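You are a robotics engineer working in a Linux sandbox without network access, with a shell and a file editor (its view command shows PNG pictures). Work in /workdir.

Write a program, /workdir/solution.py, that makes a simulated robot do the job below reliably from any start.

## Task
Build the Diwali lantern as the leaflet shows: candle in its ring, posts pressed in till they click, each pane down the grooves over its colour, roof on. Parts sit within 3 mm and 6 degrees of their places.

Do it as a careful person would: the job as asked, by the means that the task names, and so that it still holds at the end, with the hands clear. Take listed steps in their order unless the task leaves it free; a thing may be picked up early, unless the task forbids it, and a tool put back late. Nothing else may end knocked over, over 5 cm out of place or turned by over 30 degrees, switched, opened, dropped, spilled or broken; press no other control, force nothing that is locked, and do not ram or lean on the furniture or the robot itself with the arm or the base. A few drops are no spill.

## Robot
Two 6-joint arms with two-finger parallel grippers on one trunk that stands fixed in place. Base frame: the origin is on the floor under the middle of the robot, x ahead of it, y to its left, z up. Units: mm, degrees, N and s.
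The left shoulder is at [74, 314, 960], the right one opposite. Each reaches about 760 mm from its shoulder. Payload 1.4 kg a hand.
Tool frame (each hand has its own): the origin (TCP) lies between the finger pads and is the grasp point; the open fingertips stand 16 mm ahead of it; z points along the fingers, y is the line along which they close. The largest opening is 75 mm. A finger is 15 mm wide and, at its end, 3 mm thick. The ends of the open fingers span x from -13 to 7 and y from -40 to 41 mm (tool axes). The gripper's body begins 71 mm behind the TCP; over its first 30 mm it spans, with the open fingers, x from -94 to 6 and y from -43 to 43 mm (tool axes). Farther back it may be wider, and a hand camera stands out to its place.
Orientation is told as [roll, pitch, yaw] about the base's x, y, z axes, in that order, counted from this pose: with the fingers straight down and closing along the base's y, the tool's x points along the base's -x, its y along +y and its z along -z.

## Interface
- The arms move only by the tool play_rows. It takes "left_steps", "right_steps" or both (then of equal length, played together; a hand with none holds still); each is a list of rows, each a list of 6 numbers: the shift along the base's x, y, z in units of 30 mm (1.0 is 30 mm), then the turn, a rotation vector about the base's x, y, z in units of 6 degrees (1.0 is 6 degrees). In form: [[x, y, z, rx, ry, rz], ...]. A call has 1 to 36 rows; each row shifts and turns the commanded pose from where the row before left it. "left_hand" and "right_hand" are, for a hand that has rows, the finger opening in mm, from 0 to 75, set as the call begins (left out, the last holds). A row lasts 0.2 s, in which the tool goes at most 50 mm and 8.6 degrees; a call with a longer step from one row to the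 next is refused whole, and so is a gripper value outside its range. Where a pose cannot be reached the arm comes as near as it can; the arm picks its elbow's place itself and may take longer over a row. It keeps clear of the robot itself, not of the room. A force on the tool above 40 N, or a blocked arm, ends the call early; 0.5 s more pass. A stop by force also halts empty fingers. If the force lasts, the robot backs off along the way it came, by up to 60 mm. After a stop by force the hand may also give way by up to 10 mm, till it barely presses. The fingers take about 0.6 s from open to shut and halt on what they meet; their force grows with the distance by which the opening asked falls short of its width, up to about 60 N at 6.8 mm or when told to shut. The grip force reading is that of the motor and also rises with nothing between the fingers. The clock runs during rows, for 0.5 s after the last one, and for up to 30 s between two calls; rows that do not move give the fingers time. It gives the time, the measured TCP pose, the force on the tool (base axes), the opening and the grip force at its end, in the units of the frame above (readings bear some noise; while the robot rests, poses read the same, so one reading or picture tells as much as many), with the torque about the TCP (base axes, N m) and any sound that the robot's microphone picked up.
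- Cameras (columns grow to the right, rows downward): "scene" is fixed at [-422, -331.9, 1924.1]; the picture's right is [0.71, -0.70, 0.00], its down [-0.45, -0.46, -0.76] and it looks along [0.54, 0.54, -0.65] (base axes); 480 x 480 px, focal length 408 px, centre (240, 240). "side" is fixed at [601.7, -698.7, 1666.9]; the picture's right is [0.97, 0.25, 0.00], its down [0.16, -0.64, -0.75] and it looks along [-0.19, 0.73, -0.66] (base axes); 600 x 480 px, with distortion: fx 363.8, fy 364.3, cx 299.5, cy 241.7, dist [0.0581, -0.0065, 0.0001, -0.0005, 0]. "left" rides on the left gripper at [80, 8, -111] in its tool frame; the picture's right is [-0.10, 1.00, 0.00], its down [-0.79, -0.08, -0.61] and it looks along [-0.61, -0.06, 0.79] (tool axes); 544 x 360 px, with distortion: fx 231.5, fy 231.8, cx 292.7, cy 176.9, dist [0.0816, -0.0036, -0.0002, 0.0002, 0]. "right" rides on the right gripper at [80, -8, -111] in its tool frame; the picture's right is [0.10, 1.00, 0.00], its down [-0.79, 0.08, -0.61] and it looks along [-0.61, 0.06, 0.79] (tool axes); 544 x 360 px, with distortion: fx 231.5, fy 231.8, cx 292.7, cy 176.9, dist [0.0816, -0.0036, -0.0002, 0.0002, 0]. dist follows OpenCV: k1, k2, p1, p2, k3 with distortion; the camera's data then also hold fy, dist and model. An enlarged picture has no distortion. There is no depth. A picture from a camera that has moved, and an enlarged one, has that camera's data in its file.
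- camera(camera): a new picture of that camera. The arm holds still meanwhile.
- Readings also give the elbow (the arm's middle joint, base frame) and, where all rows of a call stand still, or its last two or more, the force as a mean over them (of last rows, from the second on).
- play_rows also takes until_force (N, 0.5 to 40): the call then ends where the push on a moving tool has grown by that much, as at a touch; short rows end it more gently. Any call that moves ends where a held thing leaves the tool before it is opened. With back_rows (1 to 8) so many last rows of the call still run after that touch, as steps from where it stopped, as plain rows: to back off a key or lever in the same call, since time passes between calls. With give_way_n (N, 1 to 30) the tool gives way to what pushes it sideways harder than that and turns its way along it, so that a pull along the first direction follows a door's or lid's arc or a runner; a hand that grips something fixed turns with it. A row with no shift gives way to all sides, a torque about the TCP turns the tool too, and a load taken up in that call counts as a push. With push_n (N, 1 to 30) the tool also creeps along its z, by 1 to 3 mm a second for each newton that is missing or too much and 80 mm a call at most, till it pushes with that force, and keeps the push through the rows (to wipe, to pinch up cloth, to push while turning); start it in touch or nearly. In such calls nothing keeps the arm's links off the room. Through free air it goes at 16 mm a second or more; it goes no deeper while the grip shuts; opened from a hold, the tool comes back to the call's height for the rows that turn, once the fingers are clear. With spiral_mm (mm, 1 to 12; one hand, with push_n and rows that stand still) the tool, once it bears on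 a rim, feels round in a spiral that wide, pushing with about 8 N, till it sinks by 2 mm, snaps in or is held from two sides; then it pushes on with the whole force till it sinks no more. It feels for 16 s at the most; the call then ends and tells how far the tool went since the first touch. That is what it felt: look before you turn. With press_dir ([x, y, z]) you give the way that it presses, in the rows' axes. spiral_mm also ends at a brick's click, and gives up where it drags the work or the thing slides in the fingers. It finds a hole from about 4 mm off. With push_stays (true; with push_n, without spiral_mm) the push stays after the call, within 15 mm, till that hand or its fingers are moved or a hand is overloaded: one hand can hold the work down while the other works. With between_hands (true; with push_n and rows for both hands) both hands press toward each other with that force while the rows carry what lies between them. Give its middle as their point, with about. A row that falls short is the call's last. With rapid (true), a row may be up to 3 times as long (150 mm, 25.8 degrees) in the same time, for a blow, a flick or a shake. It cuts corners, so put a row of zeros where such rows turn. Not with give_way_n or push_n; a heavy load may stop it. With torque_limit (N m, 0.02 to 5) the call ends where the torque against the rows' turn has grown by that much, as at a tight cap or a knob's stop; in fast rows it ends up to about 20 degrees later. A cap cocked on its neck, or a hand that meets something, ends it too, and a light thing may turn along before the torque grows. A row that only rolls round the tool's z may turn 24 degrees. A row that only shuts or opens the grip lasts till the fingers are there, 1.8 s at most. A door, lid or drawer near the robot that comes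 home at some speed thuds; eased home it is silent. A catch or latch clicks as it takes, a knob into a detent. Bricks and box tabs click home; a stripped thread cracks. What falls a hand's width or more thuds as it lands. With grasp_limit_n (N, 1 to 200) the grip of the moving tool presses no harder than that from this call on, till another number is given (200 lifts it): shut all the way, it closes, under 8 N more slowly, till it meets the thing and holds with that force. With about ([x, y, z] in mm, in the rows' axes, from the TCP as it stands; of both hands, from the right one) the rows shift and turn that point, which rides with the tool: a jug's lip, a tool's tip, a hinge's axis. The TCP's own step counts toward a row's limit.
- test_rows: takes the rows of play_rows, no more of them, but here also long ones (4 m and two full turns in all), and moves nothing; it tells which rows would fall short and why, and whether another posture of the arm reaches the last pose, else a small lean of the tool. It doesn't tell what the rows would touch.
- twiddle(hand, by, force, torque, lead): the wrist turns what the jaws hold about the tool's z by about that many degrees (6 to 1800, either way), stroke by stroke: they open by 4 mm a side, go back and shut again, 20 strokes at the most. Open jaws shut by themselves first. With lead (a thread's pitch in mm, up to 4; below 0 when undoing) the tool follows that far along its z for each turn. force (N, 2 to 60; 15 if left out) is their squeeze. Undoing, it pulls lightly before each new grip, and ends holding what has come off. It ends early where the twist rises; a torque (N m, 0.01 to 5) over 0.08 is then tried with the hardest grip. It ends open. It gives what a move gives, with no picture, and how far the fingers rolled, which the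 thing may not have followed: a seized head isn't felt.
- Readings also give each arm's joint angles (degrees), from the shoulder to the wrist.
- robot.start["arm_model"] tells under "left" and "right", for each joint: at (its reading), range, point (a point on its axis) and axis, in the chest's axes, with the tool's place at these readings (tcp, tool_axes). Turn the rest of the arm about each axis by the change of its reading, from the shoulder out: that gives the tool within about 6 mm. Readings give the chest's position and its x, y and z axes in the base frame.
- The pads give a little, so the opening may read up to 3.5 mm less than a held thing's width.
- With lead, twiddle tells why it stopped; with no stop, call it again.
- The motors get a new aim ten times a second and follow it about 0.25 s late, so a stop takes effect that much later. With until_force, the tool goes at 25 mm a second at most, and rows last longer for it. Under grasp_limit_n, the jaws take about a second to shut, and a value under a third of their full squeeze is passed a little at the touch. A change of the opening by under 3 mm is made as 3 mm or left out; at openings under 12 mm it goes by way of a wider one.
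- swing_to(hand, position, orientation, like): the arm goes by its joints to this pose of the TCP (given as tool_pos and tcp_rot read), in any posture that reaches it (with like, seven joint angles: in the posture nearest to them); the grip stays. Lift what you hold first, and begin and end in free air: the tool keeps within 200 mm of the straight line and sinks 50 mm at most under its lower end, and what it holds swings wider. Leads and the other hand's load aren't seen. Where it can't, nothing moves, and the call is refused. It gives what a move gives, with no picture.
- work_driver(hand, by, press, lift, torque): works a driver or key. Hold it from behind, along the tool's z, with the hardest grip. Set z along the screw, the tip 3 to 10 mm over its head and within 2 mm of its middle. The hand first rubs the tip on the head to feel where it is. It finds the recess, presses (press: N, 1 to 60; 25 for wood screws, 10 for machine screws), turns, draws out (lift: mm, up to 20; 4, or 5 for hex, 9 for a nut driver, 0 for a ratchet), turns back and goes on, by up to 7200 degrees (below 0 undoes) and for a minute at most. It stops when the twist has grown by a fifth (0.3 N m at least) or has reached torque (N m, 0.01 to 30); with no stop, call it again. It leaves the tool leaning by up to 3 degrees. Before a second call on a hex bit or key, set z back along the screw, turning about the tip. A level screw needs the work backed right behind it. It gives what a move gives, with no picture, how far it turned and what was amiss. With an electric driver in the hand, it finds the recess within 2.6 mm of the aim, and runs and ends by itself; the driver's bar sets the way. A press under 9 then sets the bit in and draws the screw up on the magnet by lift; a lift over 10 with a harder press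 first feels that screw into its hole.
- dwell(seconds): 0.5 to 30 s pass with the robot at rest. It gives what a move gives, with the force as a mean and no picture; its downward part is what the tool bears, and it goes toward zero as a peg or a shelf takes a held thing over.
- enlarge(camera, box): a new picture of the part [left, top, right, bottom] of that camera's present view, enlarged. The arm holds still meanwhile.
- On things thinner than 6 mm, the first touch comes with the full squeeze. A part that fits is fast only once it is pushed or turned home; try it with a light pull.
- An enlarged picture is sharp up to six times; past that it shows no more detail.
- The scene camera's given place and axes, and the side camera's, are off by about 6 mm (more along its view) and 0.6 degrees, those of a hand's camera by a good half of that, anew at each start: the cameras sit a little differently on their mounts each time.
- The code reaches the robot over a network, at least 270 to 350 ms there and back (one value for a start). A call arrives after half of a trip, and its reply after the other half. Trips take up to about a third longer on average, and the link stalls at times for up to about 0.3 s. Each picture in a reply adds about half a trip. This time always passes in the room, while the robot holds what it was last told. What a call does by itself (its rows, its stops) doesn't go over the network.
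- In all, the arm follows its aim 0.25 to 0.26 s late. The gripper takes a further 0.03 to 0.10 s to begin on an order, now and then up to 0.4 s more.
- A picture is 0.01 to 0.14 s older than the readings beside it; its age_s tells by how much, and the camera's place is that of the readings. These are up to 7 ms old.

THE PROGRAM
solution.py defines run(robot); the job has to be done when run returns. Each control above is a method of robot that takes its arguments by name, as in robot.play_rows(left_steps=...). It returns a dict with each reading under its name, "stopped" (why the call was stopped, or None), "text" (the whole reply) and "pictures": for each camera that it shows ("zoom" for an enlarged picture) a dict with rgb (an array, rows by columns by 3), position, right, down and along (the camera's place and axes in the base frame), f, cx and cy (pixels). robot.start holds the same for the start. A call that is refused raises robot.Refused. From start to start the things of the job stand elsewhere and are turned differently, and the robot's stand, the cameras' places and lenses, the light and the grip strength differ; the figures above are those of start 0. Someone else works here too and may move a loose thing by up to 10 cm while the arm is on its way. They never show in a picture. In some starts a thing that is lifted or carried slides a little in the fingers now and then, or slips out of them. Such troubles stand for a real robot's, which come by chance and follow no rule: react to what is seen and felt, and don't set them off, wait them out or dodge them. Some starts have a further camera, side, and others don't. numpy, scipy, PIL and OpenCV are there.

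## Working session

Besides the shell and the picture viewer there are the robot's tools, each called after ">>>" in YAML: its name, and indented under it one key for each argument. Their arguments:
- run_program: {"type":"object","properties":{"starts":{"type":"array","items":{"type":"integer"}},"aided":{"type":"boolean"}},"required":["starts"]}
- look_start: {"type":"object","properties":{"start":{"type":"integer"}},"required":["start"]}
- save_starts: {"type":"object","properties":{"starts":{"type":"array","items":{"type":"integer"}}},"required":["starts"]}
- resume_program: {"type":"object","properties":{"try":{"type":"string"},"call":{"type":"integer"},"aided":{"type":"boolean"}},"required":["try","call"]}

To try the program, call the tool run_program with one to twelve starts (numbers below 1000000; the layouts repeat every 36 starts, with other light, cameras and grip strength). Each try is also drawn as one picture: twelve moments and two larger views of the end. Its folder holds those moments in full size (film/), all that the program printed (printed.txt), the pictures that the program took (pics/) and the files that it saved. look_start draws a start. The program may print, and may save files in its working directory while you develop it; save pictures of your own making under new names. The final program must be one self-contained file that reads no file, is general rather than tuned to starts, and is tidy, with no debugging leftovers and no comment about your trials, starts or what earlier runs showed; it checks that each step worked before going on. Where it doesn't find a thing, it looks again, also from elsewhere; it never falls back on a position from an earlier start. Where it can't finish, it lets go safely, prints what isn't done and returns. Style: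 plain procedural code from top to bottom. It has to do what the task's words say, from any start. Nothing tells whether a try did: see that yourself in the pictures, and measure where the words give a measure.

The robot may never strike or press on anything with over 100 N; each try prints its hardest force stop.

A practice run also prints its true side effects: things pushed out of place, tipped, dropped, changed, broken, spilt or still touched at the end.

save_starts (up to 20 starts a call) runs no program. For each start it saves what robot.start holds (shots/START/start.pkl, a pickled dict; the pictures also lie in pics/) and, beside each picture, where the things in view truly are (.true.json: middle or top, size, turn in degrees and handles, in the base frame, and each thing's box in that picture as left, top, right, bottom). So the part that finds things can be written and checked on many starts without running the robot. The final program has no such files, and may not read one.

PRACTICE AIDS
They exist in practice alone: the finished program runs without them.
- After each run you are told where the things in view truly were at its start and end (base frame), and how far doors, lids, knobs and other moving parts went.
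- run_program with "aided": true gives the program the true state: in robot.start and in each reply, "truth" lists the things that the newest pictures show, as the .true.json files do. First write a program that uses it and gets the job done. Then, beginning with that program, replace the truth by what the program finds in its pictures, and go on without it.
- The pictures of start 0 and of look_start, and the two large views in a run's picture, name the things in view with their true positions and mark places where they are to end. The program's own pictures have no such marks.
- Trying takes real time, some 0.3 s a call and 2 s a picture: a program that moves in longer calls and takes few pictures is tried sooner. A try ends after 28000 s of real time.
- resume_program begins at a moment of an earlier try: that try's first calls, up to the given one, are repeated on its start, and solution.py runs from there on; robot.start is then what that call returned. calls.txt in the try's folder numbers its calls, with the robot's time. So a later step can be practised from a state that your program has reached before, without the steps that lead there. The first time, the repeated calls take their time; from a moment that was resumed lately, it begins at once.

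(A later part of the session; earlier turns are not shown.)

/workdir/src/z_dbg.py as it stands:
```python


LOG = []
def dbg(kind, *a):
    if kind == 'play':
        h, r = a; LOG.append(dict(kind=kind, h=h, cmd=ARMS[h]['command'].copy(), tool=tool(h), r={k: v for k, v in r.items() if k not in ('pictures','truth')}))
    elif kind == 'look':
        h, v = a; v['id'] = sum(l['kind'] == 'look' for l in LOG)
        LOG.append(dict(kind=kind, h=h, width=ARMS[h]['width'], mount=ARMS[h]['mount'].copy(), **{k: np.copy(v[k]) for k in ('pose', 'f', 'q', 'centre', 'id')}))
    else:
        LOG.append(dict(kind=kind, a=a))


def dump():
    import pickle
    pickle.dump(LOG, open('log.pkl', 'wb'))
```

```bash
cd /workdir; python show.py 035_start3 plan,locate,meet,retry,standing,failed,entry,seated | cut -c1-260 | sed -n 1,140p
```

```text
82 plan base (25.0, 'left', 5, np.float64(-34.20072035543385)) P(316.1 129.7 769.0 y0.6 l0.0) P(340.9 68.8 769.0 y-12.3 l0.0)
84 standing base 38 P(316.1 129.7 769.0 y0.6 l0.0) P(315.3 127.3 767.7 y0.4 l0.3) 0.89
96 standing base 39 P(339.9 67.4 769.0 y-12.2 l0.0) P(339.6 67.1 769.2 y-12.0 l0.4) 0.88
97 plan candle 14.84 left 5 45
99 standing candle 40 P(278.0 419.0 755.0 y0.0 l0.0) P(273.5 421.7 754.1 y-1.0 l1.0) 0.82
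117 entry candle 1.85 [ 0.7 -0.2  0.8  0.1  0.1  0.1]
122 seated candle 49 P(340.1 68.3 769.6 y-86.9 l0.1) P(336.0 67.8 765.3 y-11.6 l0.5) 0.72 1 [-0.3  0.4  1.  -0.1 -0.  -0.1]
122 plan post 9.62 left 20 60
124 standing post 50 P(283.8 311.9 769.0 y31.3 l0.0) P(286.3 316.8 769.2 y31.8 l0.6) 0.74
130 play left t234 [329.6 203.5 983.3] F [-2.1  0.9 -1.1] w 19.4 None ['left hand out of reach, approached as far as the arm can: row 5 (row 5: joint 6 at its end (1 is at the shoulder); short by 8.0 mm and 0.0 degrees)']
131 play left t236 [329.4 202.7 983.2] F [-0.7  1.6 -0.6] w 74.7 None ['heard: thud']
131 retry let fall
135 play left t242 [333.2 195.2 996.8] F [-1.4  0.9 -0.9] w 45.8 None ['left hand out of reach, approached as far as the arm can: row 3 (row 3: joint 4, 6 at its end (1 is at the shoulder); short by 10.0 mm and 0.0 degrees)']
136 play left t243 [333.4 194.8 998.3] F [-1.   1.3 -0.5] w 45.8 None ['left hand out of reach, approached as far as the arm can: row 1 (row 1: joint 4, 6 at its end (1 is at the shoulder); short by 9.0 mm and 0.0 degrees)']
139 play left t248 [333.8 195.1 998.4] F [-1.5  0.1 -0.8] w 74.7 None ['left hand out of reach, approached as far as the arm can: row 1 (row 1: joint 4, 6 at its end (1 is at the shoulder); short by 1.0 mm and 4.0 degrees)']
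144 locate post 55 P(439.9 83.5 763.5 y62.5 l84.1) P(368.6 165.3 770.3 y85.3 l102.4) [0.2 0.2 0.2 0.3 0.3 0.3]
147 locate post 58 P(331.9 -608.4 755.2 y64.8 l72.1) P(331.1 -608.1 754.3 y33.1 l73.8) [0.1 0.1 0.1 0.1 0.1 0.1]
150 locate post 60 P(322.9 208.6 772.4 y-161.8 l93.6) P(427.5 224.7 761.0 y141.1 l79.2) [0.3 0.3 0.3 0.3 0.3 0.3]
151 locate post 61 P(324.4 208.1 772.9 y-161.7 l94.0) P(326.3 206.5 780.6 y123.1 l103.8) [0.3 0.2 0.3 0.2 0.3 0.3]
152 locate post 62 P(320.1 207.2 773.0 y-160.7 l93.1) P(424.7 224.4 757.7 y-113.5 l77.1) [0.3 0.2 0.3 0.3 0.3 0.3]
154 standing post 63 P(329.0 206.0 768.6 y30.0 l0.0) P(333.1 207.1 767.1 y32.0 l0.5) 0.93
154 plan post 11.83 left 15 240
156 standing post 64 P(333.1 207.1 767.1 y32.0 l0.5) P(332.1 205.0 765.7 y32.3 l0.7) 0.90
177 entry post -0.29 [ 0.2 -0.3  1.7 -0.1  0.1 -0. ]
179 play left t316 [385.8  23.7 849.5] F [-3.2  1.7 12.9] w 19.4 None ['heard: snap']
184 seated post 75 P(393.2 22.4 769.4 y108.4 l0.4) P(339.1 68.8 766.4 y-11.8 l0.3) 0.62 1 [ 0.2 -0.2  0.2 -0.3 -0.3  0.1]
184 plan post 12.23 left 10 240
187 standing post 76 P(285.2 251.9 769.0 y31.3 l0.0) P(289.6 253.8 769.2 y31.6 l0.7) 0.87
202 entry post 0.29 [-0.  -0.3  2.3  0.   0.2 -0.3]
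204 play left t360 [401.8  92.6 846.9] F [-0.1 -1.9 14.1] w 19.4 None ['heard: snap']
209 seated post 83 P(407.9 91.7 768.0 y107.6 l0.2) P(339.7 70.0 767.6 y-11.8 l0.2) 0.70 1 [ 0.2 -0.2 -0.5  0.2  0.1 -0.5]
209 plan post 14.11 left 15 60
211 standing post 84 P(353.8 313.5 769.0 y31.3 l0.0) P(356.3 319.2 768.8 y31.6 l0.6) 0.83
232 entry post 0.68 [-0.6  0.   2.7  0.1  0.   0.3]
234 play left t414 [321.9   4.6 850.8] F [-0.7 -1.  14.5] w 19.4 None ['heard: snap']
239 seated post 95 P(325.2 -2.6 770.5 y-131.8 l0.6) P(338.8 66.9 764.2 y-11.8 l0.5) 0.73 1 [ 0.3  0.1  0.8 -0.4  0.5 -0.1]
239 plan post 14.80 left 20 300
241 standing post 96 P(355.2 253.6 769.0 y31.3 l0.0) P(361.8 256.4 769.2 y31.4 l0.8) 0.78
259 entry post 1.14 [ 0.2 -0.2  3.1 -0.2  0.2 -0.2]
262 play left t463 [349.9 136.6 844.7] F [ 0.  -1.1 19.9] w 19.4 None ['heard: snap']
267 seated post 105 P(354.9 139.9 769.0 y107.7 l0.6) P(339.7 70.4 767.7 y-11.8 l0.1) 0.58 1 [ 0.1 -0.   0.5 -0.4 -0.5 -0.6]
267 plan post 12.15 left 5 0
269 standing post 106 P(423.8 315.2 769.0 y31.3 l0.0) P(428.3 320.9 768.8 y31.7 l0.7) 0.86
276 play left t486 [407.3 288.3 984.1] F [1.3 0.1 0.8] w 75.0 None ['heard: thud']
276 retry let fall
286 locate post 109 P(436.6 314.3 766.7 y4.4 l87.1) P(418.8 316.2 785.9 y-26.2 l99.5) [0.5 0.5 0.7 0.5 0.5 0.5]
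287 locate post 110 P(542.5 179.1 776.1 y-126.8 l95.7) P(648.5 176.3 754.2 y-158.9 l73.8) [0.2 0.2 0.2 0.3 0.2 0.3]
288 locate post 111 P(436.3 313.6 768.5 y3.7 l87.8) P(418.8 316.1 786.3 y-26.2 l99.6) [0.5 0.6 0.7 0.5 0.5 0.5]
292 locate post 114 P(433.7 313.4 760.5 y15.8 l80.4) P(425.7 319.8 774.7 y1.3 l87.8) [0.5 0.4 0.5 0.5 0.5 0.4]
293 locate post 115 P(432.2 313.8 760.8 y12.9 l81.6) P(419.7 318.2 783.0 y-24.8 l99.2) [0.7 0.4 0.5 0.5 0.5 0.4]
295 locate post 117 P(434.7 313.4 760.1 y15.3 l81.0) P(424.4 319.7 775.9 y-4.5 l90.2) [0.5 0.4 0.4 0.5 0.5 0.4]
298 locate post 119 P(428.4 316.0 771.4 y-2.1 l89.3) P(418.7 316.6 784.6 y-25.4 l99.3) [0.7 0.5 0.4 0.6 0.4 0.4]
299 locate post 120 P(538.3 177.4 778.0 y179.1 l99.9) P(641.6 201.0 748.6 y-133.8 l70.1) [0.3 0.2 0.2 0.2 0.2 0.3]
300 locate post 121 P(428.3 317.7 771.1 y-6.2 l91.2) P(418.8 317.1 784.0 y-25.2 l99.3) [0.7 0.5 0.5 0.6 0.5 0.4]
301 locate post 122 P(431.3 319.9 766.9 y0.3 l88.3) P(418.2 316.7 784.6 y-25.5 l99.4) [0.7 0.4 0.4 0.5 0.4 0.4]
303 standing post 123 P(458.0 -34.0 768.5 y30.0 l0.0) P(463.9 -40.3 769.5 y30.1 l0.4) 0.11
306 standing post 124 P(311.0 -52.0 768.5 y30.0 l0.0) P(320.8 -47.1 768.7 y29.2 l0.5) 0.14
306 plan fallen 18.21 left P(433.3 396.2 777.9 y-100.3 l174.5) P(418.8 316.2 785.9 y-26.2 l99.5)
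308 locate post 125 P(418.8 316.2 785.9 y-26.2 l99.5) P(417.3 318.2 781.7 y-24.9 l99.0) [0.8 0.6 0.6 0.7 0.7 0.6]
314 locate post 126 P(417.5 318.5 1010.3 y-24.5 l98.9) P(418.0 318.9 1010.0 y-22.6 l99.2) [0.8 0.5 0.5 0.6 0.5 0.5]
314 plan pass 39 21.34 P(352.4 0.5 1095.6 y-81.1 l118.3) P(5.3 -0.0 17.0 y180.0 l70.0) P(-2.6 -1.6 79.9 y36.1 l74.6)
318 locate post 127 P(351.9 1.6 1093.4 y-80.8 l118.8) P(351.4 -1.1 1089.7 y-79.6 l118.3) [0.6 0.4 0.4 0.5 0.4 0.4]
320 meet [-0.2 -0.8 -1.9 -0.2  0.7 -0.1]
326 locate post 128 P(321.7 -139.9 1011.5 y-153.1 l85.8) P(321.1 -140.6 1012.0 y-159.4 l85.7) [0.7 0.4 0.3 0.6 0.3 0.3]
326 plan pass 163 28.11 P(395.6 -53.7 1066.6 y176.8 l86.4) P(4.4 -0.0 80.4 y-0.0 l155.0) P(5.1 -0.2 18.2 y-178.0 l70.0)
330 locate post 129 P(394.5 -55.1 1059.5 y176.7 l87.4) P(395.3 -52.9 1057.9 y177.5 l87.3) [0.7 0.5 0.5 0.5 0.4 0.4]
332 meet [ 0.1  1.1 -0.8  0.1 -0.1 -0.1]
350 entry post -0.25 [-0.3  0.7  1.8 -0.1 -0.2 -0. ]
352 play left t653 [269.2  49.7 849.1] F [ 1.4  0.6 16.9] w 19.4 None ['heard: snap']
357 seated post 137 P(272.9 44.5 770.6 y108.3 l0.5) P(337.7 68.6 765.3 y-11.6 l0.4) 0.59 1 [ 0.3 -0.1  0.3 -0.1 -0.4  0. ]
357 plan post 14.72 left 20 300
359 standing post 138 P(425.1 255.2 769.0 y31.3 l0.0) P(431.7 258.5 768.9 y31.5 l0.8) 0.79
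366 play left t678 [425.7 254.  980.5] F [ 1.7 -0.1  0.5] w 75.0 None ['heard: thud']
366 retry let fall
376 locate post 141 P(435.7 257.9 766.5 y62.8 l84.0) P(435.6 257.1 773.2 y97.5 l85.0) [0.4 0.4 0.4 0.4 0.3 0.3]
378 locate post 143 P(443.3 261.4 758.6 y47.4 l78.0) P(544.2 287.6 789.5 y80.5 l104.8) [0.4 0.3 0.3 0.4 0.4 0.3]
382 locate post 146 P(432.0 259.2 770.1 y-91.9 l91.3) P(432.5 260.3 777.2 y127.7 l93.0) [0.3 0.3 0.4 0.4 0.3 0.4]
385 locate post 149 P(542.0 172.5 775.0 y-113.3 l95.0) P(647.7 184.5 757.2 y-131.4 l74.7) [0.2 0.2 0.2 0.3 0.2 0.1]
388 locate post 151 P(502.1 297.5 749.1 y53.5 l70.2) P(590.5 343.5 779.7 y97.5 l101.0) [0.3 0.3 0.3 0.3 0.4 0.3]
389 locate post 152 P(432.0 260.6 767.4 y91.1 l85.6) P(531.6 306.6 782.5 y-43.3 l96.2) [0.3 0.3 0.3 0.3 0.3 0.3]
391 locate post 154 P(425.1 256.2 775.7 y143.8 l94.8) P(525.4 303.3 782.5 y110.2 l90.8) [0.4 0.3 0.3 0.4 0.3 0.3]
393 standing post 155 P(461.0 -43.0 770.4 y30.0 l0.0) P(468.6 -45.0 771.5 y27.5 l0.4) 0.16
396 standing post 156 P(299.0 20.0 770.4 y30.0 l0.0) P(308.1 14.9 772.1 y31.9 l0.4) 0.22
398 standing post 157 P(362.0 35.0 770.4 y30.0 l0.0) P(385.1 30.8 770.4 y35.0 l0.2) 0.35
401 locate post 159 P(528.9 202.1 790.0 y-66.4 l110.9) P(526.9 208.1 796.7 y13.4 l116.0) [0.3 0.4 0.3 0.3 0.2 0.3]
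407 locate post 164 P(606.5 203.4 779.5 y-54.4 l101.4) P(603.9 204.0 768.1 y-64.2 l101.2) [0.3 0.3 0.3 0.2 0.3 0.3]
408 locate post 165 P(533.7 223.6 769.6 y-103.7 l90.9) P(435.1 261.0 774.6 y94.4 l94.7) [0.3 0.4 0.3 0.3 0.3 0.4]
409 locate post 166 P(541.9 224.5 782.8 y-46.5 l105.9) P(440.6 253.5 745.6 y-62.0 l68.1) [0.3 0.3 0.4 0.3 0.4 0.3]
410 locate post 167 P(633.2 128.8 767.1 y138.8 l83.6) P(627.2 121.4 758.3 y94.1 l72.1) [0.3 0.3 0.3 0.3 0.2 0.3]
413 locate post 169 P(496.2 282.6 757.7 y55.2 l76.9) P(596.4 317.6 777.6 y92.3 l102.7) [0.3 0.2 0.3 0.3 0.3 0.2]
414 locate post 170 P(434.3 260.6 764.2 y68.1 l82.7) P(434.2 260.6 773.4 y-40.9 l84.8) [0.3 0.4 0.3 0.3 0.3 0.3]
415 locate post 171 P(427.6 258.3 772.4 y-126.3 l94.2) P(429.3 258.9 778.9 y125.6 l94.5) [0.4 0.4 0.4 0.4 0.4 0.4]
419 locate post 174 P(436.7 261.9 762.7 y46.4 l79.8) P(531.2 301.5 797.0 y69.6 l106.0) [0.3 0.3 0.4 0.4 0.4 0.3]
421 locate post 176 P(457.3 267.7 783.6 y179.5 l100.4) P(459.3 266.9 788.7 y-173.1 l99.5) [0.3 0.3 0.3 0.3 0.3 0.3]
422 locate post 177 P(538.2 170.2 773.8 y-152.8 l93.3) P(640.6 206.0 760.1 y-95.7 l78.0) [0.3 0.2 0.2 0.2 0.3 0.3]
424 standing post 178 P(329.0 -43.0 770.4 y30.0 l0.0) P(331.1 -54.9 771.7 y29.3 l0.3) 0.19
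426 standing post 179 P(269.0 74.0 770.4 y30.0 l0.0) P(269.1 57.0 770.4 y32.6 l0.5) 0.32
428 standing post 180 P(317.0 35.0 770.4 y30.0 l0.0) P(311.3 20.5 770.7 y28.7 l0.3) 0.26
432 locate post 182 P(534.4 157.0 781.2 y-143.9 l101.2) P(596.4 243.6 760.3 y-161.6 l73.4) [0.2 0.2 0.2 0.2 0.3 0.2]
433 locate post 183 P(282.3 222.4 778.0 y-136.9 l96.2) P(268.1 327.3 759.2 y-100.1 l77.9) [0.1 0.1 0.1 0.2 0.1 0.1]
434 locate post 184 P(536.4 159.1 780.0 y170.2 l101.2) P(600.1 237.7 743.5 y178.9 l68.8) [0.2 0.2 0.2 0.3 0.2 0.2]
438 locate post 187 P(534.6 164.6 774.4 y-169.3 l94.3) P(535.2 169.2 790.2 y164.5 l103.7) [0.2 0.2 0.3 0.2 0.2 0.2]
439 locate post 188 P(429.9 258.3 772.5 y154.0 l91.4) P(486.7 346.6 768.2 y167.1 l86.6) [0.3 0.3 0.3 0.4 0.3 0.3]
441 locate post 190 P(507.8 374.0 760.5 y97.4 l80.6) P(571.2 460.5 770.3 y99.6 l95.5) [0.2 0.3 0.3 0.3 0.3 0.3]
445 locate post 193 P(283.0 227.4 776.7 y-75.1 l97.0) P(275.0 333.2 756.6 y-19.3 l76.4) [0.1 0.1 0.1 0.1 0.1 0.1]
446 locate post 194 P(430.8 251.2 771.5 y145.3 l89.4) P(433.3 251.3 779.2 y118.6 l84.7) [0.4 0.4 0.3 0.4 0.3 0.3]
447 locate post 195 P(434.1 257.6 764.0 y117.2 l83.1) P(434.3 254.9 776.1 y100.1 l79.8) [0.3 0.3 0.3 0.3 0.3 0.3]
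451 locate post 198 P(278.0 224.9 779.0 y-15.2 l95.4) P(273.6 223.3 779.2 y-19.9 l99.5) [0.2 0.1 0.2 0.1 0.1 0.1]
453 locate post 200 P(528.9 146.0 794.1 y-77.4 l115.8) P(592.6 209.7 734.9 y-83.3 l57.5) [0.2 0.2 0.1 0.3 0.2 0.2]
457 locate post 203 P(431.0 256.5 776.9 y172.7 l96.2) P(521.2 313.7 775.8 y109.8 l91.1) [0.3 0.3 0.3 0.3 0.3 0.3]
461 standing post 206 P(320.0 -58.0 770.4 y30.0 l0.0) P(313.2 -44.4 771.1 y29.3 l0.6) 0.13
463 standing post 207 P(332.0 -232.0 770.4 y30.0 l0.0) P(325.2 -229.8 769.8 y29.7 l0.3) 0.13
465 standing post 208 P(293.0 -4.0 770.4 y30.0 l0.0) P(316.4 -6.7 771.9 y32.1 l0.3) 0.23
468 locate post 210 P(620.9 121.6 750.8 y134.6 l71.6) P(623.1 121.2 750.9 y91.1 l61.9) [0.3 0.3 0.3 0.3 0.3 0.3]
472 locate post 213 P(529.8 209.1 776.5 y-92.6 l98.5) P(432.3 260.3 779.2 y-102.4 l85.7) [0.3 0.3 0.3 0.3 0.3 0.3]
473 locate post 214 P(583.3 187.0 781.5 y-75.9 l104.8) P(485.9 219.4 737.8 y-68.9 l74.4) [0.3 0.3 0.3 0.3 0.3 0.3]
475 locate post 216 P(533.4 207.8 781.2 y-76.9 l105.5) P(438.5 253.3 768.2 y-93.5 l82.4) [0.3 0.3 0.3 0.3 0.3 0.3]
480 locate post 219 P(537.4 215.2 779.1 y-79.3 l101.5) P(538.8 219.5 787.5 y18.9 l103.9) [0.3 0.4 0.3 0.3 0.3 0.3]
481 locate post 220 P(560.2 202.3 768.2 y-109.7 l91.2) P(457.9 247.5 757.3 y35.9 l82.7) [0.3 0.3 0.3 0.3 0.3 0.3]
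482 locate post 221 P(639.1 121.4 767.8 y-130.4 l89.2) P(634.8 116.3 757.2 y88.9 l78.9) [0.2 0.3 0.2 0.3 0.2 0.3]
483 locate post 222 P(331.6 -557.0 755.9 y66.2 l72.2) P(330.9 -556.2 754.9 y40.3 l70.7) [0.1 0.2 0.1 0.1 0.1 0.1]
487 locate post 224 P(477.1 280.3 769.0 y108.4 l88.1) P(469.9 281.3 759.8 y120.4 l90.8) [0.3 0.2 0.3 0.3 0.3 0.2]
488 locate post 225 P(533.4 174.8 789.4 y-154.5 l112.2) P(627.4 192.5 739.4 y171.8 l56.5) [0.2 0.3 0.2 0.2 0.3 0.2]
489 locate post 226 P(529.0 172.4 795.1 y170.2 l114.3) P(533.1 166.7 801.9 y-165.9 l121.5) [0.2 0.3 0.2 0.2 0.2 0.3]
497 standing post 232 P(335.0 179.0 770.4 y30.0 l0.0) P(328.8 162.7 771.0 y30.8 l0.4) 0.17
499 standing post 233 P(368.0 98.0 770.4 y30.0 l0.0) P(384.8 103.5 771.9 y24.4 l0.4) 0.26
501 standing post 234 P(452.0 254.0 770.4 y30.0 l0.0) P(457.3 263.6 771.4 y30.1 l0.7) 0.22
501 failed
```

View /workdir/runs/035_start3/film.png

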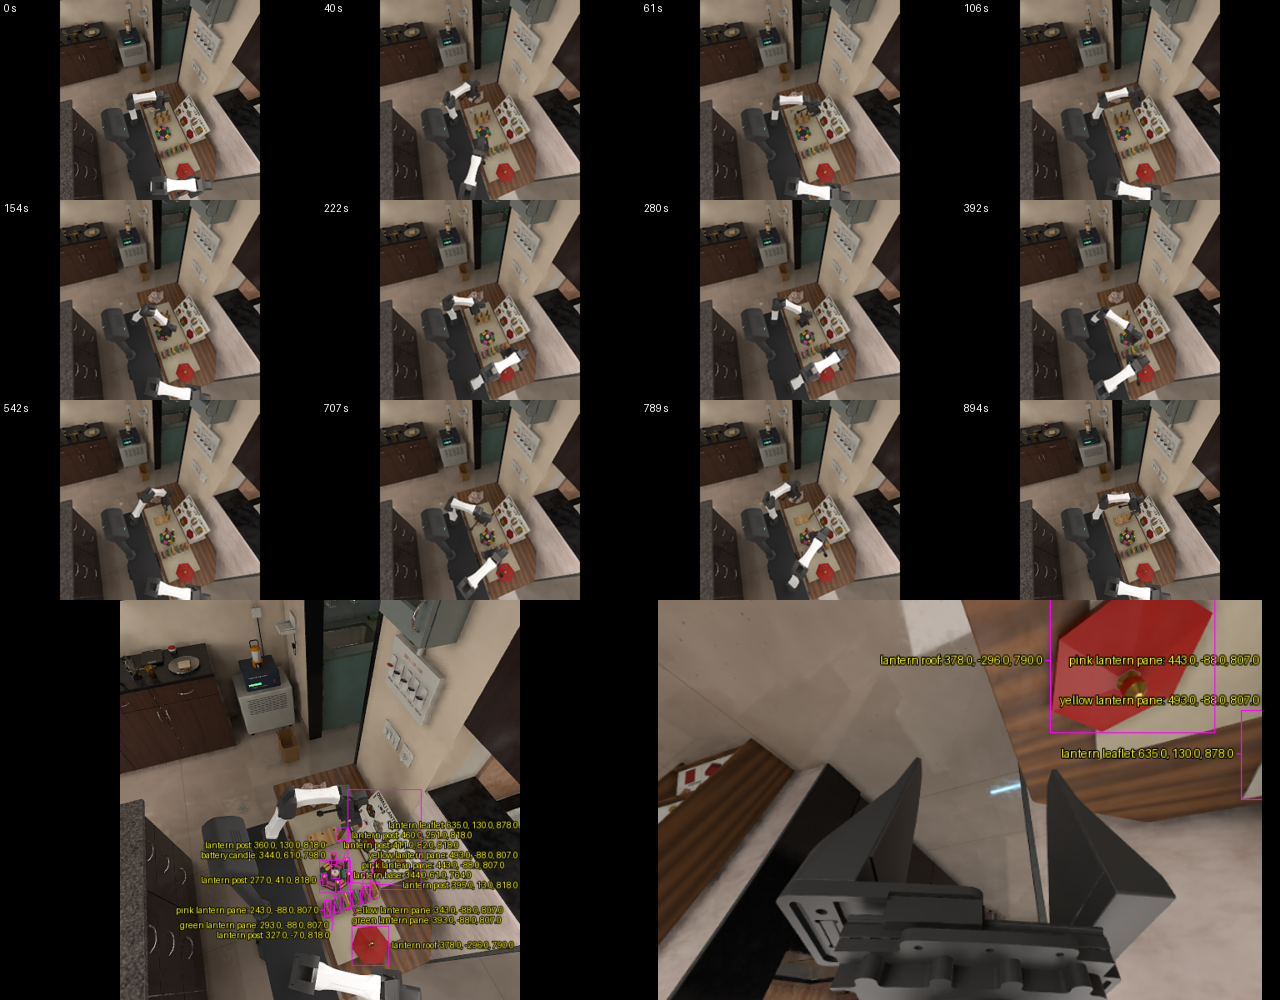

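```bash
cd /workdir && wc -l src/*.py && cat mk.sh && cat src/i_troubles.py src/i_survey.py
```

```text
   76 src/a_geom.py
  182 src/b_arm.py
  195 src/c_vision.py
   98 src/d_models.py
  192 src/e_find.py
   44 src/f_calib.py
  150 src/g_plan.py
  326 src/h_handle.py
  145 src/i_survey.py
  171 src/i_troubles.py
  110 src/j_job.py
   16 src/z_dbg.py
 1705 total
#!/bin/bash
cd /workdir; cat src/[a-j]_*.py $1 src/z_dbg.py > solution.py; python -c "import solution" && wc -l solution.py
# ---------------------------------------------------------------- parts that were moved or fell

MIDDLE = shift(0, 0, 54)
STANDS = {"post": [(0, 0, 0, 38)], "pane": [(0, y, 21, 10) for y in (-27, -9, 9, 27)]}


def locate(view, part, guess, spans):
    """Fits a post or pane in any position, whichever way round it is, as (share of its edges seen, pose)."""
    fits = []
    for end, roll in itertools.product((0, 180), (0, -20, 20)) if part["kind"] == "post" else [(0, 0)]:
        T = guess @ MIDDLE @ turn("x", end) @ turn("z", roll) @ inv(MIDDLE)
        for ranges, step in ((spans, 2.0), ([3, 2, 2, 2, 4, 8], 1.1)):
            T, share, _ = fit([view], KINDS[part["kind"]]["model"], T, [8, 5, 5, 5, 6, 10], ranges, step, guess @ MIDDLE, occluders(part))
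        fits.append((share, T))
    dbg("locate", part["kind"], view["id"], guess, max(fits, key=lambda result: result[0])[1], np.array([s for s, _ in fits]))  #DBG
    return max(fits, key=lambda result: result[0])


def spot_fallen(robot, hand, part, view):
    """Zooms in on whatever in a wide view might be this post or pane lying down. Returns the fits."""
    base, fits = part_of("base"), []
    bare = {key: value for key, value in view.items() if key != "maps"}
    bare["hand"] = view["hand"] + [(model, inv(view["pose"]) @ T) for model, T in occluders(part, base)]
    for score, T in scan([bare], lying_looks(part, 6), base["pose"][2, 3], range(0, 180, 12), 6.0, 30, 4):
        close = look(robot, hand, T[:3, 3] + ring(85, 0, 8))
        eye, free = apply(inv(T), close["pose"][:3, 3]), part["kind"] == "pane"
        T = T if free else T @ turn("x", np.degrees(np.arctan2(-eye[1], eye[2])))
        for gap, spread in ((5, [9, 9, 2 + 6 * free, 15 * free, 8, 8]), (2, [3, 3, 6 * free, 8 * free, 5, 3])):
            score, T = settle([close], lying_looks(part, gap), T, spread)
        if score > 0.3:
            fits.append(locate(close, part, T @ turn("y", 90) @ inv(MIDDLE), [10, 2, 7, 2, 8, 0]))
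    return fits


def find_again(robot, part):
    """Looks for a part, standing or lying, round the place where it was last known, then farther afield."""
    name, last, views = part["kind"], part["pose"], []
    board = part_of("base")["pose"][2, 3] - 14
    free = sorted((hand for hand in HANDS if ARMS[hand]["load"] is None), key=lambda hand: -HANDS[hand] * last[1, 3])
    for hand, reach, count in ((free[0], 110, 3), (free[0], 160, 4), (free[-1], 240, 5), (free[0], 320, 6)):
        part["pose"], fallen = None, []
        spots = [(last[0, 3] + x, last[1, 3] + y, board) for x, y in itertools.product(np.linspace(-reach, reach, 9), repeat=2)]
        for view in look_around(robot, hand, np.array(spots), count, views):
            views.append(view)
            fallen += spot_fallen(robot, hand, part, view) if name in STANDS else []
        taken = np.array([p["pose"][:2, 3] for p in standing_parts() if p["seat"] is None or name != "base"] + [(0, 0)])
        places = [(s, T) for s, T in places_for(views[-count:], name, board) if norm(taken - T[:2, 3], axis=1).min() > 30]
        for _, T in sorted(places, key=lambda place: -place[0])[:3]:
            note_pose(part, T @ turn("z", 60 * round((yaw_of(last) - yaw_of(T)) / 60) * (name == "base")))
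            if inspect(robot, hand, part):
                part["fallen"] = False
                return
        share, T = max(fallen + [(0, last)], key=lambda result: result[0])
        if share > 0.56:
            part["pose"], part["fallen"] = T, True
            return
    note_pose(part, last)
    raise Trouble("the %s was not found again" % name)


def cross_grip(kind, height, tilt, spin):
    """The tool's pose, in the frame of a post or pane, that holds it crosswise at this height."""
    return shift(0, 0, height) @ pointing(spin, tilt) @ shift(1, 0, -6 if kind == "post" else -12)


def grips_from_above(part):
    """Tool poses that take a lying post or pane near either end."""
    T = part["pose"]
    spin = np.degrees(np.arctan2(T[2, 1], T[2, 0])) if part["kind"] == "post" else 0
    poses = [T @ cross_grip(part["kind"], height, tilt, spin + side)
             for height, tilt, side in itertools.product((12, 24, 36, 72, 84, 96), (60, 75, 90, 105, 120, -60, -75, -90, -105, -120), (0, 180))]
    return [P for P in poses if P[2, 2] < -0.72]


def right_way_up(part):
    """A pane is the same from both ends: calls the end that is held its foot."""
    if part["kind"] == "pane" and part["grip"][2, 3] > 54:
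        part["grip"] = shift(0, 0, 107) @ turn("x", 180) @ part["grip"]


def take_fallen(robot, part):
    """Picks a lying post or pane up crosswise, where the fingertips have most room beside it."""
    name, plans = part["kind"], []
    opening = KINDS[name]["width"] + 15
    columns = np.vstack([columns_of(standing_parts(part))] + [placed_at(p["home"], STANDS[p["kind"]]) for p in PARTS if p["kind"] in STANDS])
    tips = [(x, y * (opening / 2 + 2), 12, 2) for x in (-6, 3) for y in (-1, 1)]
    for hand, T in itertools.product(HANDS, grips_from_above(part)):
        room = min(slack(hand, P, columns, opening) for P in (T, shift(0, 0, 45) @ T))
        aside = clearance(placed_at(shift(0, 0, -6) @ T, tips), columns)
        plans.append((min(room, 10) + min(aside, 6) - 12 * T[2, 2] - 2 * (apply(inv(part["pose"]), T[:3, 3])[2] > 54), room, hand, T))
    _, room, hand, T = max(plans, key=lambda plan: plan[0], default=(0, -99, None, None))
    dbg("plan", "fallen", room, hand, T, part["pose"])  #DBG
    if room < -15:
        raise Trouble("no hand can reach the fallen " + name)
    checked(travel(robot, hand, shift(0, 0, 45) @ T, opening))
    steady_at(robot, hand, shift(0, 0, 45) @ T)
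    share, pose = locate(look(robot, hand, extent(part), 20), part, part["pose"], [8, 8, 8, 3, 3, 0])
    part["pose"] = pose if share > 0.5 else part["pose"]
    T = min(grips_from_above(part), key=lambda P: norm(difference(T, P)))
    checked(land(robot, hand, T, 37, free=False))
    checked(glide(robot, hand, [joints_for(hand, T)] * 2, push=2))
    if not grasp(robot, hand, part, part["pose"]):
        let_go(robot, hand, part)
        raise Trouble("the fingers missed the fallen " + name, part)
    part["lay"] = tool(hand)[:3, 3]
    checked(move(robot, hand, [shift(0, 0, 45) @ T], 12))
    checked(move(robot, hand, [raised(hand, T, safe_height() + 70)]))


def fingers_apart(A, B):
    """How far two hands at these poses keep from each other, fingers included."""
    a, b = placed_at(A, hand_balls(75)), placed_at(B, hand_balls(75))
    return (norm(a[:, None, :3] - b[:, :3], axis=2) - a[:, 3:] - b[:, 3]).min()


def plan_hand_over(giver, part, goals):
    """The part's pose in the air, and the grip with which the other hand takes it there: upright, or else by its foot."""
    name, taker, columns, grips, plans = part["kind"], OTHER[giver], columns_of(standing_parts()), [], []
    spins = range(0, 360, KINDS[name]["repeat"])
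    if part["grip"][2, 3] < 54:
        for tilt in range(15, 50, 5):
            room = max(room_at(taker, name, goal, grip_on(name, tilt), columns) for goal in goals)
            grips += [(room, grip_on(name, tilt, spin)) for spin in spins]
    else:
        grips = [(15, cross_grip(name, 20, tilt, spin)) for tilt in (90, 110, -90, -70) for spin in spins]
    grips = [(min(room, fingers_apart(part["grip"], grip) - 15), grip) for room, grip in grips]
    grips = sorted(grips, key=lambda option: -option[0])[:10]
    for spin in Rotation.random(1500, random_state=0).as_rotvec(degrees=True):
        pose = pose_of(np.r_[400, 0, 1070, spin]) @ inv(MIDDLE)
        if margin(giver, pose @ part["grip"]) > 3:
            given = min(slack(giver, pose @ part["grip"] @ shift(0, 0, -back), columns) for back in (0, 50))
            for room, grip in [option for option in grips if margin(taker, pose @ option[1]) > 3]:
                taken = min(slack(taker, pose @ grip @ shift(0, 0, -back), columns) for back in (0, 60))
                plans.append((min(given, taken, 40) / 3 + min(room, given, taken), pose, grip))
    if not plans:
        raise Trouble("the hands cannot pass the " + name)
    dbg("plan", "pass", len(plans), *max(plans, key=lambda plan: plan[0]), part["grip"])  #DBG
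    return max(plans, key=lambda plan: plan[0])[1:]


def hand_over(robot, giver, part, goals):
    """Passes a part that is held crosswise to the other hand."""
    taker = OTHER[giver]
    part["pose"] = tool(giver) @ inv(part["grip"])
    share, pose = locate(look(robot, giver, extent(part), 20), part, part["pose"], [4, 4, 6, 4, 8, 0])
    part["grip"] = inv(pose) @ tool(giver) if share > 0.5 else part["grip"]
    right_way_up(part)
    pose, grip = plan_hand_over(giver, part, goals)
    travel(robot, taker, parking(taker))
    checked(swing(robot, giver, pose @ part["grip"]))
    part["pose"] = tool(giver) @ inv(part["grip"])
    swing(robot, taker, part["pose"] @ grip @ shift(0, 0, -60))
    share, pose = locate(look(robot, taker, extent(part), 25), part, part["pose"], [10, 10, 10, 4, 4, 0])
    as_planned = share > 0.45 and pose[:3, 2] @ part["pose"][:3, 2] > 0
    part["grip"] = inv(pose) @ tool(giver) if share > 0.45 else part["grip"]
    if as_planned:
        move(robot, taker, [pose @ grip @ shift(0, 0, -35), pose @ grip], 10)
        move(robot, taker, [shift(*difference(tool(taker), pose @ grip)[:3] * 0.7) @ pose @ grip], 10)
        dbg("meet", difference(pose @ grip, tool(taker)))  #DBG
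    passed = as_planned and grasp(robot, taker, part, pose)
    leaver, keeper = (giver, taker) if passed else (taker, giver)
    set_fingers(robot, leaver, 75)
    ARMS[leaver]["load"] = None
    move(robot, leaver, [tool(leaver) @ shift(0, 0, -50 * as_planned)], 12)
    swing(robot, leaver, parking(leaver))
    part["fallen"] = not (passed and part["grip"][2, 3] > 54)
    checked(swing(robot, keeper, shift(340, 130 * HANDS[keeper], 1020) @ pointing(-30 * HANDS[keeper], 25)))
    if not passed:
        raise Trouble("the other hand did not get hold of the " + part["kind"])


# ---------------------------------------------------------------- survey

def sight_base(robot, hand, B):
    """Looks at the base from five very different postures. Returns the sightings."""
    b, poses, sightings = B[:3, 3], [], []
    for distance in range(300, 600, 45):
        tried = [viewpoint(hand, b, bearing(hand, b) + d, tilt, distance, roll)
                 for d, tilt, roll in itertools.product((-35, -18, 0, 18, 35), (5, 20, 35), (-12, 12))]
        poses += [T for T in tried if slack(hand, T, columns_of([])) > 8 and T[2, 3] > b[2] + 180]
        if distance > 300 and len(poses) > 16:
            break
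    else:
        return []
    Q = np.array([inverse(hand, T) for T in poses])
    chosen = [norm(Q - Q.mean(0), axis=1).argmax()]
    while len(chosen) < 5:
        chosen.append(np.min([norm(Q - Q[k], axis=1) for k in chosen], 0).argmax())
    for k in sorted(chosen, key=lambda k: Q[k, 5]):
        move(robot, hand, [poses[k]])
        view = look(robot, hand, b + ring(115, 0, 8))
        T = find_base(view, [b[2]])
        if T is not None:
            T, _, spread = fit([view], BASE, T, [15, 15, 15, 4, 4, 4])
            sightings.append((hand, view["q"], inv(view["pose"]) @ T, spread))
            b = T[:3, 3]
    return sightings


def get_bearings(robot):
    """Calibrates the cameras on the fingers and the arms on the base. Returns the base's pose, or None."""
    B, sightings = None, []
    for hand in HANDS:
        travel(robot, hand, parking(hand))
    for hand, side in HANDS.items():
        mounted, seen = False, []
        for x, y, heading, tilt in ((330, 200, -25, 15), (290, 130, -15, 0), (370, 200, -35, 10), (300, 260, -50, 5), (400, 100, -30, 20)):
            move(robot, hand, [shift(x, y * side, 1005) @ pointing(heading * side, tilt)])
            mounted = mounted or fit_mount(look(robot, hand, apply(tool(hand), [(0, 50, 20), (0, -50, 20), (0, 0, -15)])), hand)
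            view = look(robot, hand)
            view["white"] = ARMS[hand]["white"] = white_of(view)
            B = find_base(view, range(700, 850, 35)) if B is None else B
            if mounted and B is not None:
                seen = sight_base(robot, hand, B)
                B = B if len(seen) > 2 else None
            if len(seen) > 2:
                break
        travel(robot, hand, parking(hand))
        if len(seen) < 3:
            return None
        sightings += seen
    return calibrate(sightings)


def look_around(robot, hand, spots, count, tried):
    """Yields wide pictures from the poses that together show these spots best, away from the views tried."""
    columns, eyes, poses, shown = columns_of(standing_parts()), [], [], []
    z = max(spots[0, 2] + 270, columns[:, 2].max() + 70)
    for x, y, heading, tilt in itertools.product(range(240, 600, 60), range(0, 560, 70), range(-90, 91, 30), (0, 12, 24)):
        T = shift(x, y * HANDS[hand], z) @ pointing(heading, tilt)
        if slack(hand, T, columns) > 10 and (ARMS[OTHER[hand]]["load"] is None or hands_apart(T, tool(OTHER[hand])) > 90):
            camera = T @ ARMS[hand]["mount"]
            c = apply(inv(camera), [spots, spots + (0, 0, 125)])
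            inside = (abs(c[..., 0]) < 0.9 * c[..., 2]) & (abs(c[..., 1] + 0.35 * c[..., 2]) < 0.38 * c[..., 2])
            shown.append(inside.all(0) / norm(c[0], axis=1))
            eyes.append(camera[:3, 3])
            poses.append(T)
    need, fresh, chosen = np.ones(len(spots)), np.ones(len(poses)), []
    for view in tried:
        fresh[norm(eyes - view["pose"][:3, 3], axis=1) < 50] *= 0.3
    for _ in range(count):
        k = (fresh * (shown @ need)).argmax()
        need[shown[k] > 0] *= 0.35
        fresh[norm(eyes - eyes[k], axis=1) < 70] *= 0.3
        chosen.append(poses[k])
    for T in sorted(chosen, key=lambda T: yaw_of(T @ DOWN) * HANDS[hand]):
        travel(robot, hand, T)
        view = look(robot, hand)
        if part_of("base")["pose"] is not None:
            register(view, part_of("base")["pose"])
        yield view


def places_for(views, kind, board):
    """Scored places where the views may show a part of this kind standing."""
    if kind == "pane":
        return [place for colour in HUES for place in scan(views, pane_looks(colour), board, range(0, 180, 30), 4.0, 25, 5)]
    if kind == "post":
        return scan(views, POST_LOOKS, board + 14, (30,), 3.0, 20, 12)
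    if kind == "candle":
        return scan(views, CANDLE_LOOKS, board, (0,), 3.0, 30, 3)
    return scan(views, ROOF_LOOKS if kind == "roof" else BASE_LOOKS, board + 14 * (kind == "base"), range(0, 60, 10), 5.0, 60, 3)


def inspect(robot, hand, part):
    """Checks in a picture from near by that a part is at its rough pose, and measures it."""
    columns, middle = columns_of(standing_parts()), extent(part).mean(0)
    poses = [viewpoint(hand, middle, bearing(hand, middle) + d, tilt, distance)
             for d, tilt, distance in itertools.product((0, -30, 30, -60, 60), (10, 0, 20, 35), (270, 320, 380))]
    travel(robot, hand, max(poses, key=lambda T: min(slack(hand, T, columns), T[2, 3] - columns[:, 2].max() - 40, 8)))
    return check_standing(robot, hand, part, 16, 8)


def add_part(kind, pose, colour=None):
    PARTS.append({"kind": kind, "pose": pose, "home": pose, "seat": None, "colour": colour, "misses": 0, "fallen": False})
    return PARTS[-1]


def survey(robot):
    """Calibrates the robot and finds every part."""
    B = get_bearings(robot)
    for _ in range(2):
        B = get_bearings(robot) if B is None else B
    if B is None:
        raise Trouble("the base was not found")
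    base, board, views, found = add_part("base", B), B[2, 3] - 14, [], {}
    base["seat"] = np.eye(4)
    for _ in range(3):
        fresh = []
        for hand, side in HANDS.items():
            spots = np.array([(x, y * side, board) for x in range(240, 661, 30) for y in range(30, 511, 30)])
            dbg("tag", "survey")  #DBG
            fresh += look_around(robot, hand, spots, 6, views)
            dbg("tag", "x")  #DBG
            travel(robot, hand, parking(hand))
        views += fresh
        for kind in {"post", "pane", "candle", "roof"} - set(found):
            places = places_for(fresh, kind, board)
            T = lay_pattern(places, RACK if kind == "post" else ROW) if kind in FIXTURES else places[0][1] if places else None
            dbg("found", kind, T, [round(float(s), 2) for s, _ in places])  #DBG
            found.update({} if T is None else {kind: T})
        if len(found) == 4:
            break
    else:
        raise Trouble("not found: " + ", ".join({"post", "pane", "candle", "roof"} - set(found)))
    base["marks"] = marks_on(views, B)
    add_part("candle", found["candle"])
    for spot in RACK:
        add_part("post", found["post"] @ standing(*spot, 30))
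    for spot in ROW:
        T = found["pane"] @ shift(*spot)
        add_part("pane", T, colour_at(views, apply(T, PANE_FACE)))
    add_part("roof", found["roof"])
    dbg("survey", [(p["kind"], p["pose"], p["colour"]) for p in PARTS], base["marks"])  #DBG
```

```bash
cd /workdir && cat src/j_job.py px3.py
```

```text
# ---------------------------------------------------------------- the job

def holder(part):
    return next((hand for hand in HANDS if ARMS[hand]["load"] is part), None)


def regroup(robot, trouble):
    """After a trouble: sees what the hands still hold, lifts them clear and looks for what is missing."""
    print("Trying again:", trouble.args[0])
    dbg("retry", trouble.args[0])  #DBG
    missing = list(trouble.args[1:])
    for hand, arm in ARMS.items():
        part = arm["load"]
        glide(robot, hand, [arm["q"]] * 5)
        if part is not None and (part["kind"] == "base" or not holds(hand, part)):
            note_pose(part, standing(*tool(hand)[:2, 3], part["home"][2, 3], yaw_of(tool(hand) @ inv(part["grip"]))))
            let_go(robot, hand, part)
            missing = [p for p in missing if p is not part] + [part]
        hanging = 0 if arm["load"] is None else part["grip"][2, 3] - KINDS[part["kind"]]["foot"] - 25
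        move(robot, hand, [shift(0, 0, 10) @ tool(hand), raised(hand, tool(hand), safe_height() + hanging)], 15)
    for part in missing:
        find_again(robot, part)


def persist(robot, step, *args):
    """Does a step, and does it again after mending what went wrong."""
    for _ in range(5):
        try:
            return step(robot, *args)
        except (Trouble, robot.Refused) as trouble:
            regroup(robot, trouble if isinstance(trouble, Trouble) else Trouble(str(trouble)))
    step(robot, *args)


def centre_base(robot):
    """Brings the base to the free spot beside the pane row where both arms reach all round it best."""
    base, panes = part_of("base"), [p for p in PARTS if p["kind"] == "pane"]
    row = standing(*np.mean([p["pose"][:3, 3] for p in panes], 0), yaw_of(panes[0]["pose"]))
    side = np.sign(apply(inv(row), base["pose"][:3, 3])[1])
    spots = apply(row, [(x, y * side, 0) for x in range(-85, 86, 5) for y in range(130, 260, 3)])[:, :2]
    keep = {"post": 130, "pane": 147, "candle": 125, "roof": 185}
    crowding = np.max([keep[p["kind"]] - norm(spots - p["pose"][:2, 3], axis=1) for p in PARTS if p is not base], 0)
    spot = spots[(norm(spots - (340, 0), axis=1) + 10 * np.maximum(crowding, 0)).argmin()]
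    yaw = bearing("right", spot) - 5
    for _ in range(2):
        if norm(spot - base["pose"][:2, 3]) > 10 or abs(wrap(yaw - yaw_of(base["pose"]), 60)) > 7:
            move_base(robot, standing(*spot, 0, yaw))


def seats_for(part):
    """The free seats that the part may take: for posts the farthest from the arm first, for panes the nearest."""
    base = part_of("base")
    if part["kind"] in ("candle", "roof"):
        return [shift(0, 0, 103 if part["kind"] == "roof" else 0)]
    if part["kind"] == "post":
        seats = [shift(*socket) for socket in SOCKETS]
    else:
        seats = [turn("z", 60 * k) @ shift(60.62, 0, 0) for k in range(6) if base["marks"][k] == part["colour"]]
    seats = [T for T in seats if all(p["seat"] is None or norm(p["seat"][:3, 3] - T[:3, 3]) > 5 for p in PARTS)]
    if not seats:
        raise Trouble("there is no free place for a %s pane" % part["colour"])
    shoulder = (60, 300 * np.sign(part["home"][1, 3] - base["pose"][1, 3]))
    return sorted(seats, key=lambda T: norm((base["pose"] @ T)[:2, 3] - shoulder), reverse=part["kind"] == "post")


def fit_part(robot, part):
    """Takes a part from wherever it is, gets it upright into a hand and puts it in."""
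    seats, base = seats_for(part), part_of("base")
    if holder(part) is None and part["fallen"]:
        take_fallen(robot, part)
    elif holder(part) is None:
        pick_up(robot, part, seats[0])
    while part["fallen"]:
        hand_over(robot, holder(part), part, [base["pose"] @ seat for seat in seats])
    hand, columns = holder(part), columns_of(standing_parts())
    put_in(robot, hand, part, max(seats, key=lambda seat: min(room_at(hand, part["kind"], base["pose"] @ seat, part["grip"], columns), 0)))


def put_back(robot, hand):
    """Sets what the hand holds down where it was taken from."""
    part = ARMS[hand]["load"]
    T = shift(*part["lay"]) @ pointing(bearing(hand, part["lay"]), 0) if part["fallen"] else part["home"] @ part["grip"]
    high = safe_height() + 80
    move(robot, hand, [raised(hand, tool(hand), high), raised(hand, T, high), shift(0, 0, 35) @ T])
    land(robot, hand, T, 25, free=False)
    part["pose"] = T @ inv(part["grip"])
    let_go(robot, hand, part)


def run(robot):
    wake(robot)
    dbg("truth", robot.start.get("truth"))  #DBG
    try:
        survey(robot)
        persist(robot, centre_base)
        for kind in ("candle", "post", "pane", "roof"):
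            for part in sorted((p for p in PARTS if p["kind"] == kind), key=lambda p: p["pose"][0, 3] - 0.3 * p["pose"][1, 3]):
                persist(robot, fit_part, part)
        print("The lantern is built.")
    except (Trouble, robot.Refused) as trouble:
        left = [p["kind"] for p in PARTS if p["seat"] is None]
        print("Stopped: %s. Not done: %s." % (trouble.args[0], ", ".join(left) or "all of the lantern"))
    finally:  #DBG
        dump()  #DBG
    for hand in HANDS:
        if ARMS[hand]["load"] is not None:
            put_back(robot, hand)
    for hand in HANDS:
        travel(robot, hand, parking(hand))
    dump()  #DBG
_pick_up = pick_up
RNG = []
def pick_up(robot, part, seat):
    _pick_up(robot, part, seat)
    hand, rng = holder(part), RNG[0]
    if part["kind"] in CHANCE and not part.get("dropped") and rng.random() < CHANCE[part["kind"]]:
        part["dropped"] = True
        T = tool(hand); s = rng.uniform(0, 0.5) * (rng.random() < .5); d = (part_of('base')['pose'] @ seat)[:2, 3] - T[:2, 3]
        move(robot, hand, [shift(*(d * s), -15) @ T])
        set_fingers(robot, hand, 75); print(part['kind'], 'let fall at', tool(hand)[:3, 3].round())
        raise Trouble('let fall')

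CHANCE = {'post': 0.6, 'pane': 0.5}
def run(robot):
    wake(robot)
    RNG.append(np.random.default_rng(int(abs(robot.start['left_tool_pos'][0]) * 10)))
    try:
        survey(robot)
        persist(robot, centre_base)
        for kind in ("candle", "post", "pane"):
            for part in sorted((p for p in PARTS if p["kind"] == kind), key=lambda p: p["pose"][0, 3] - 0.3 * p["pose"][1, 3]):
                try:
                    persist(robot, fit_part, part)
                    if part.get('dropped'): print('RECOVERED', kind)
                except Trouble as t:
                    print('FAILED', kind, t.args[0]); dbg('failed')
                    for hand in HANDS:
                        if ARMS[hand]['load'] is not None: put_back(robot, hand)
                    if kind == 'post': CHANCE['pane'] = 0; STOP.append(1)
                    part['pose'] = None
            if STOP: break
    finally:
        dump()
STOP = []
```

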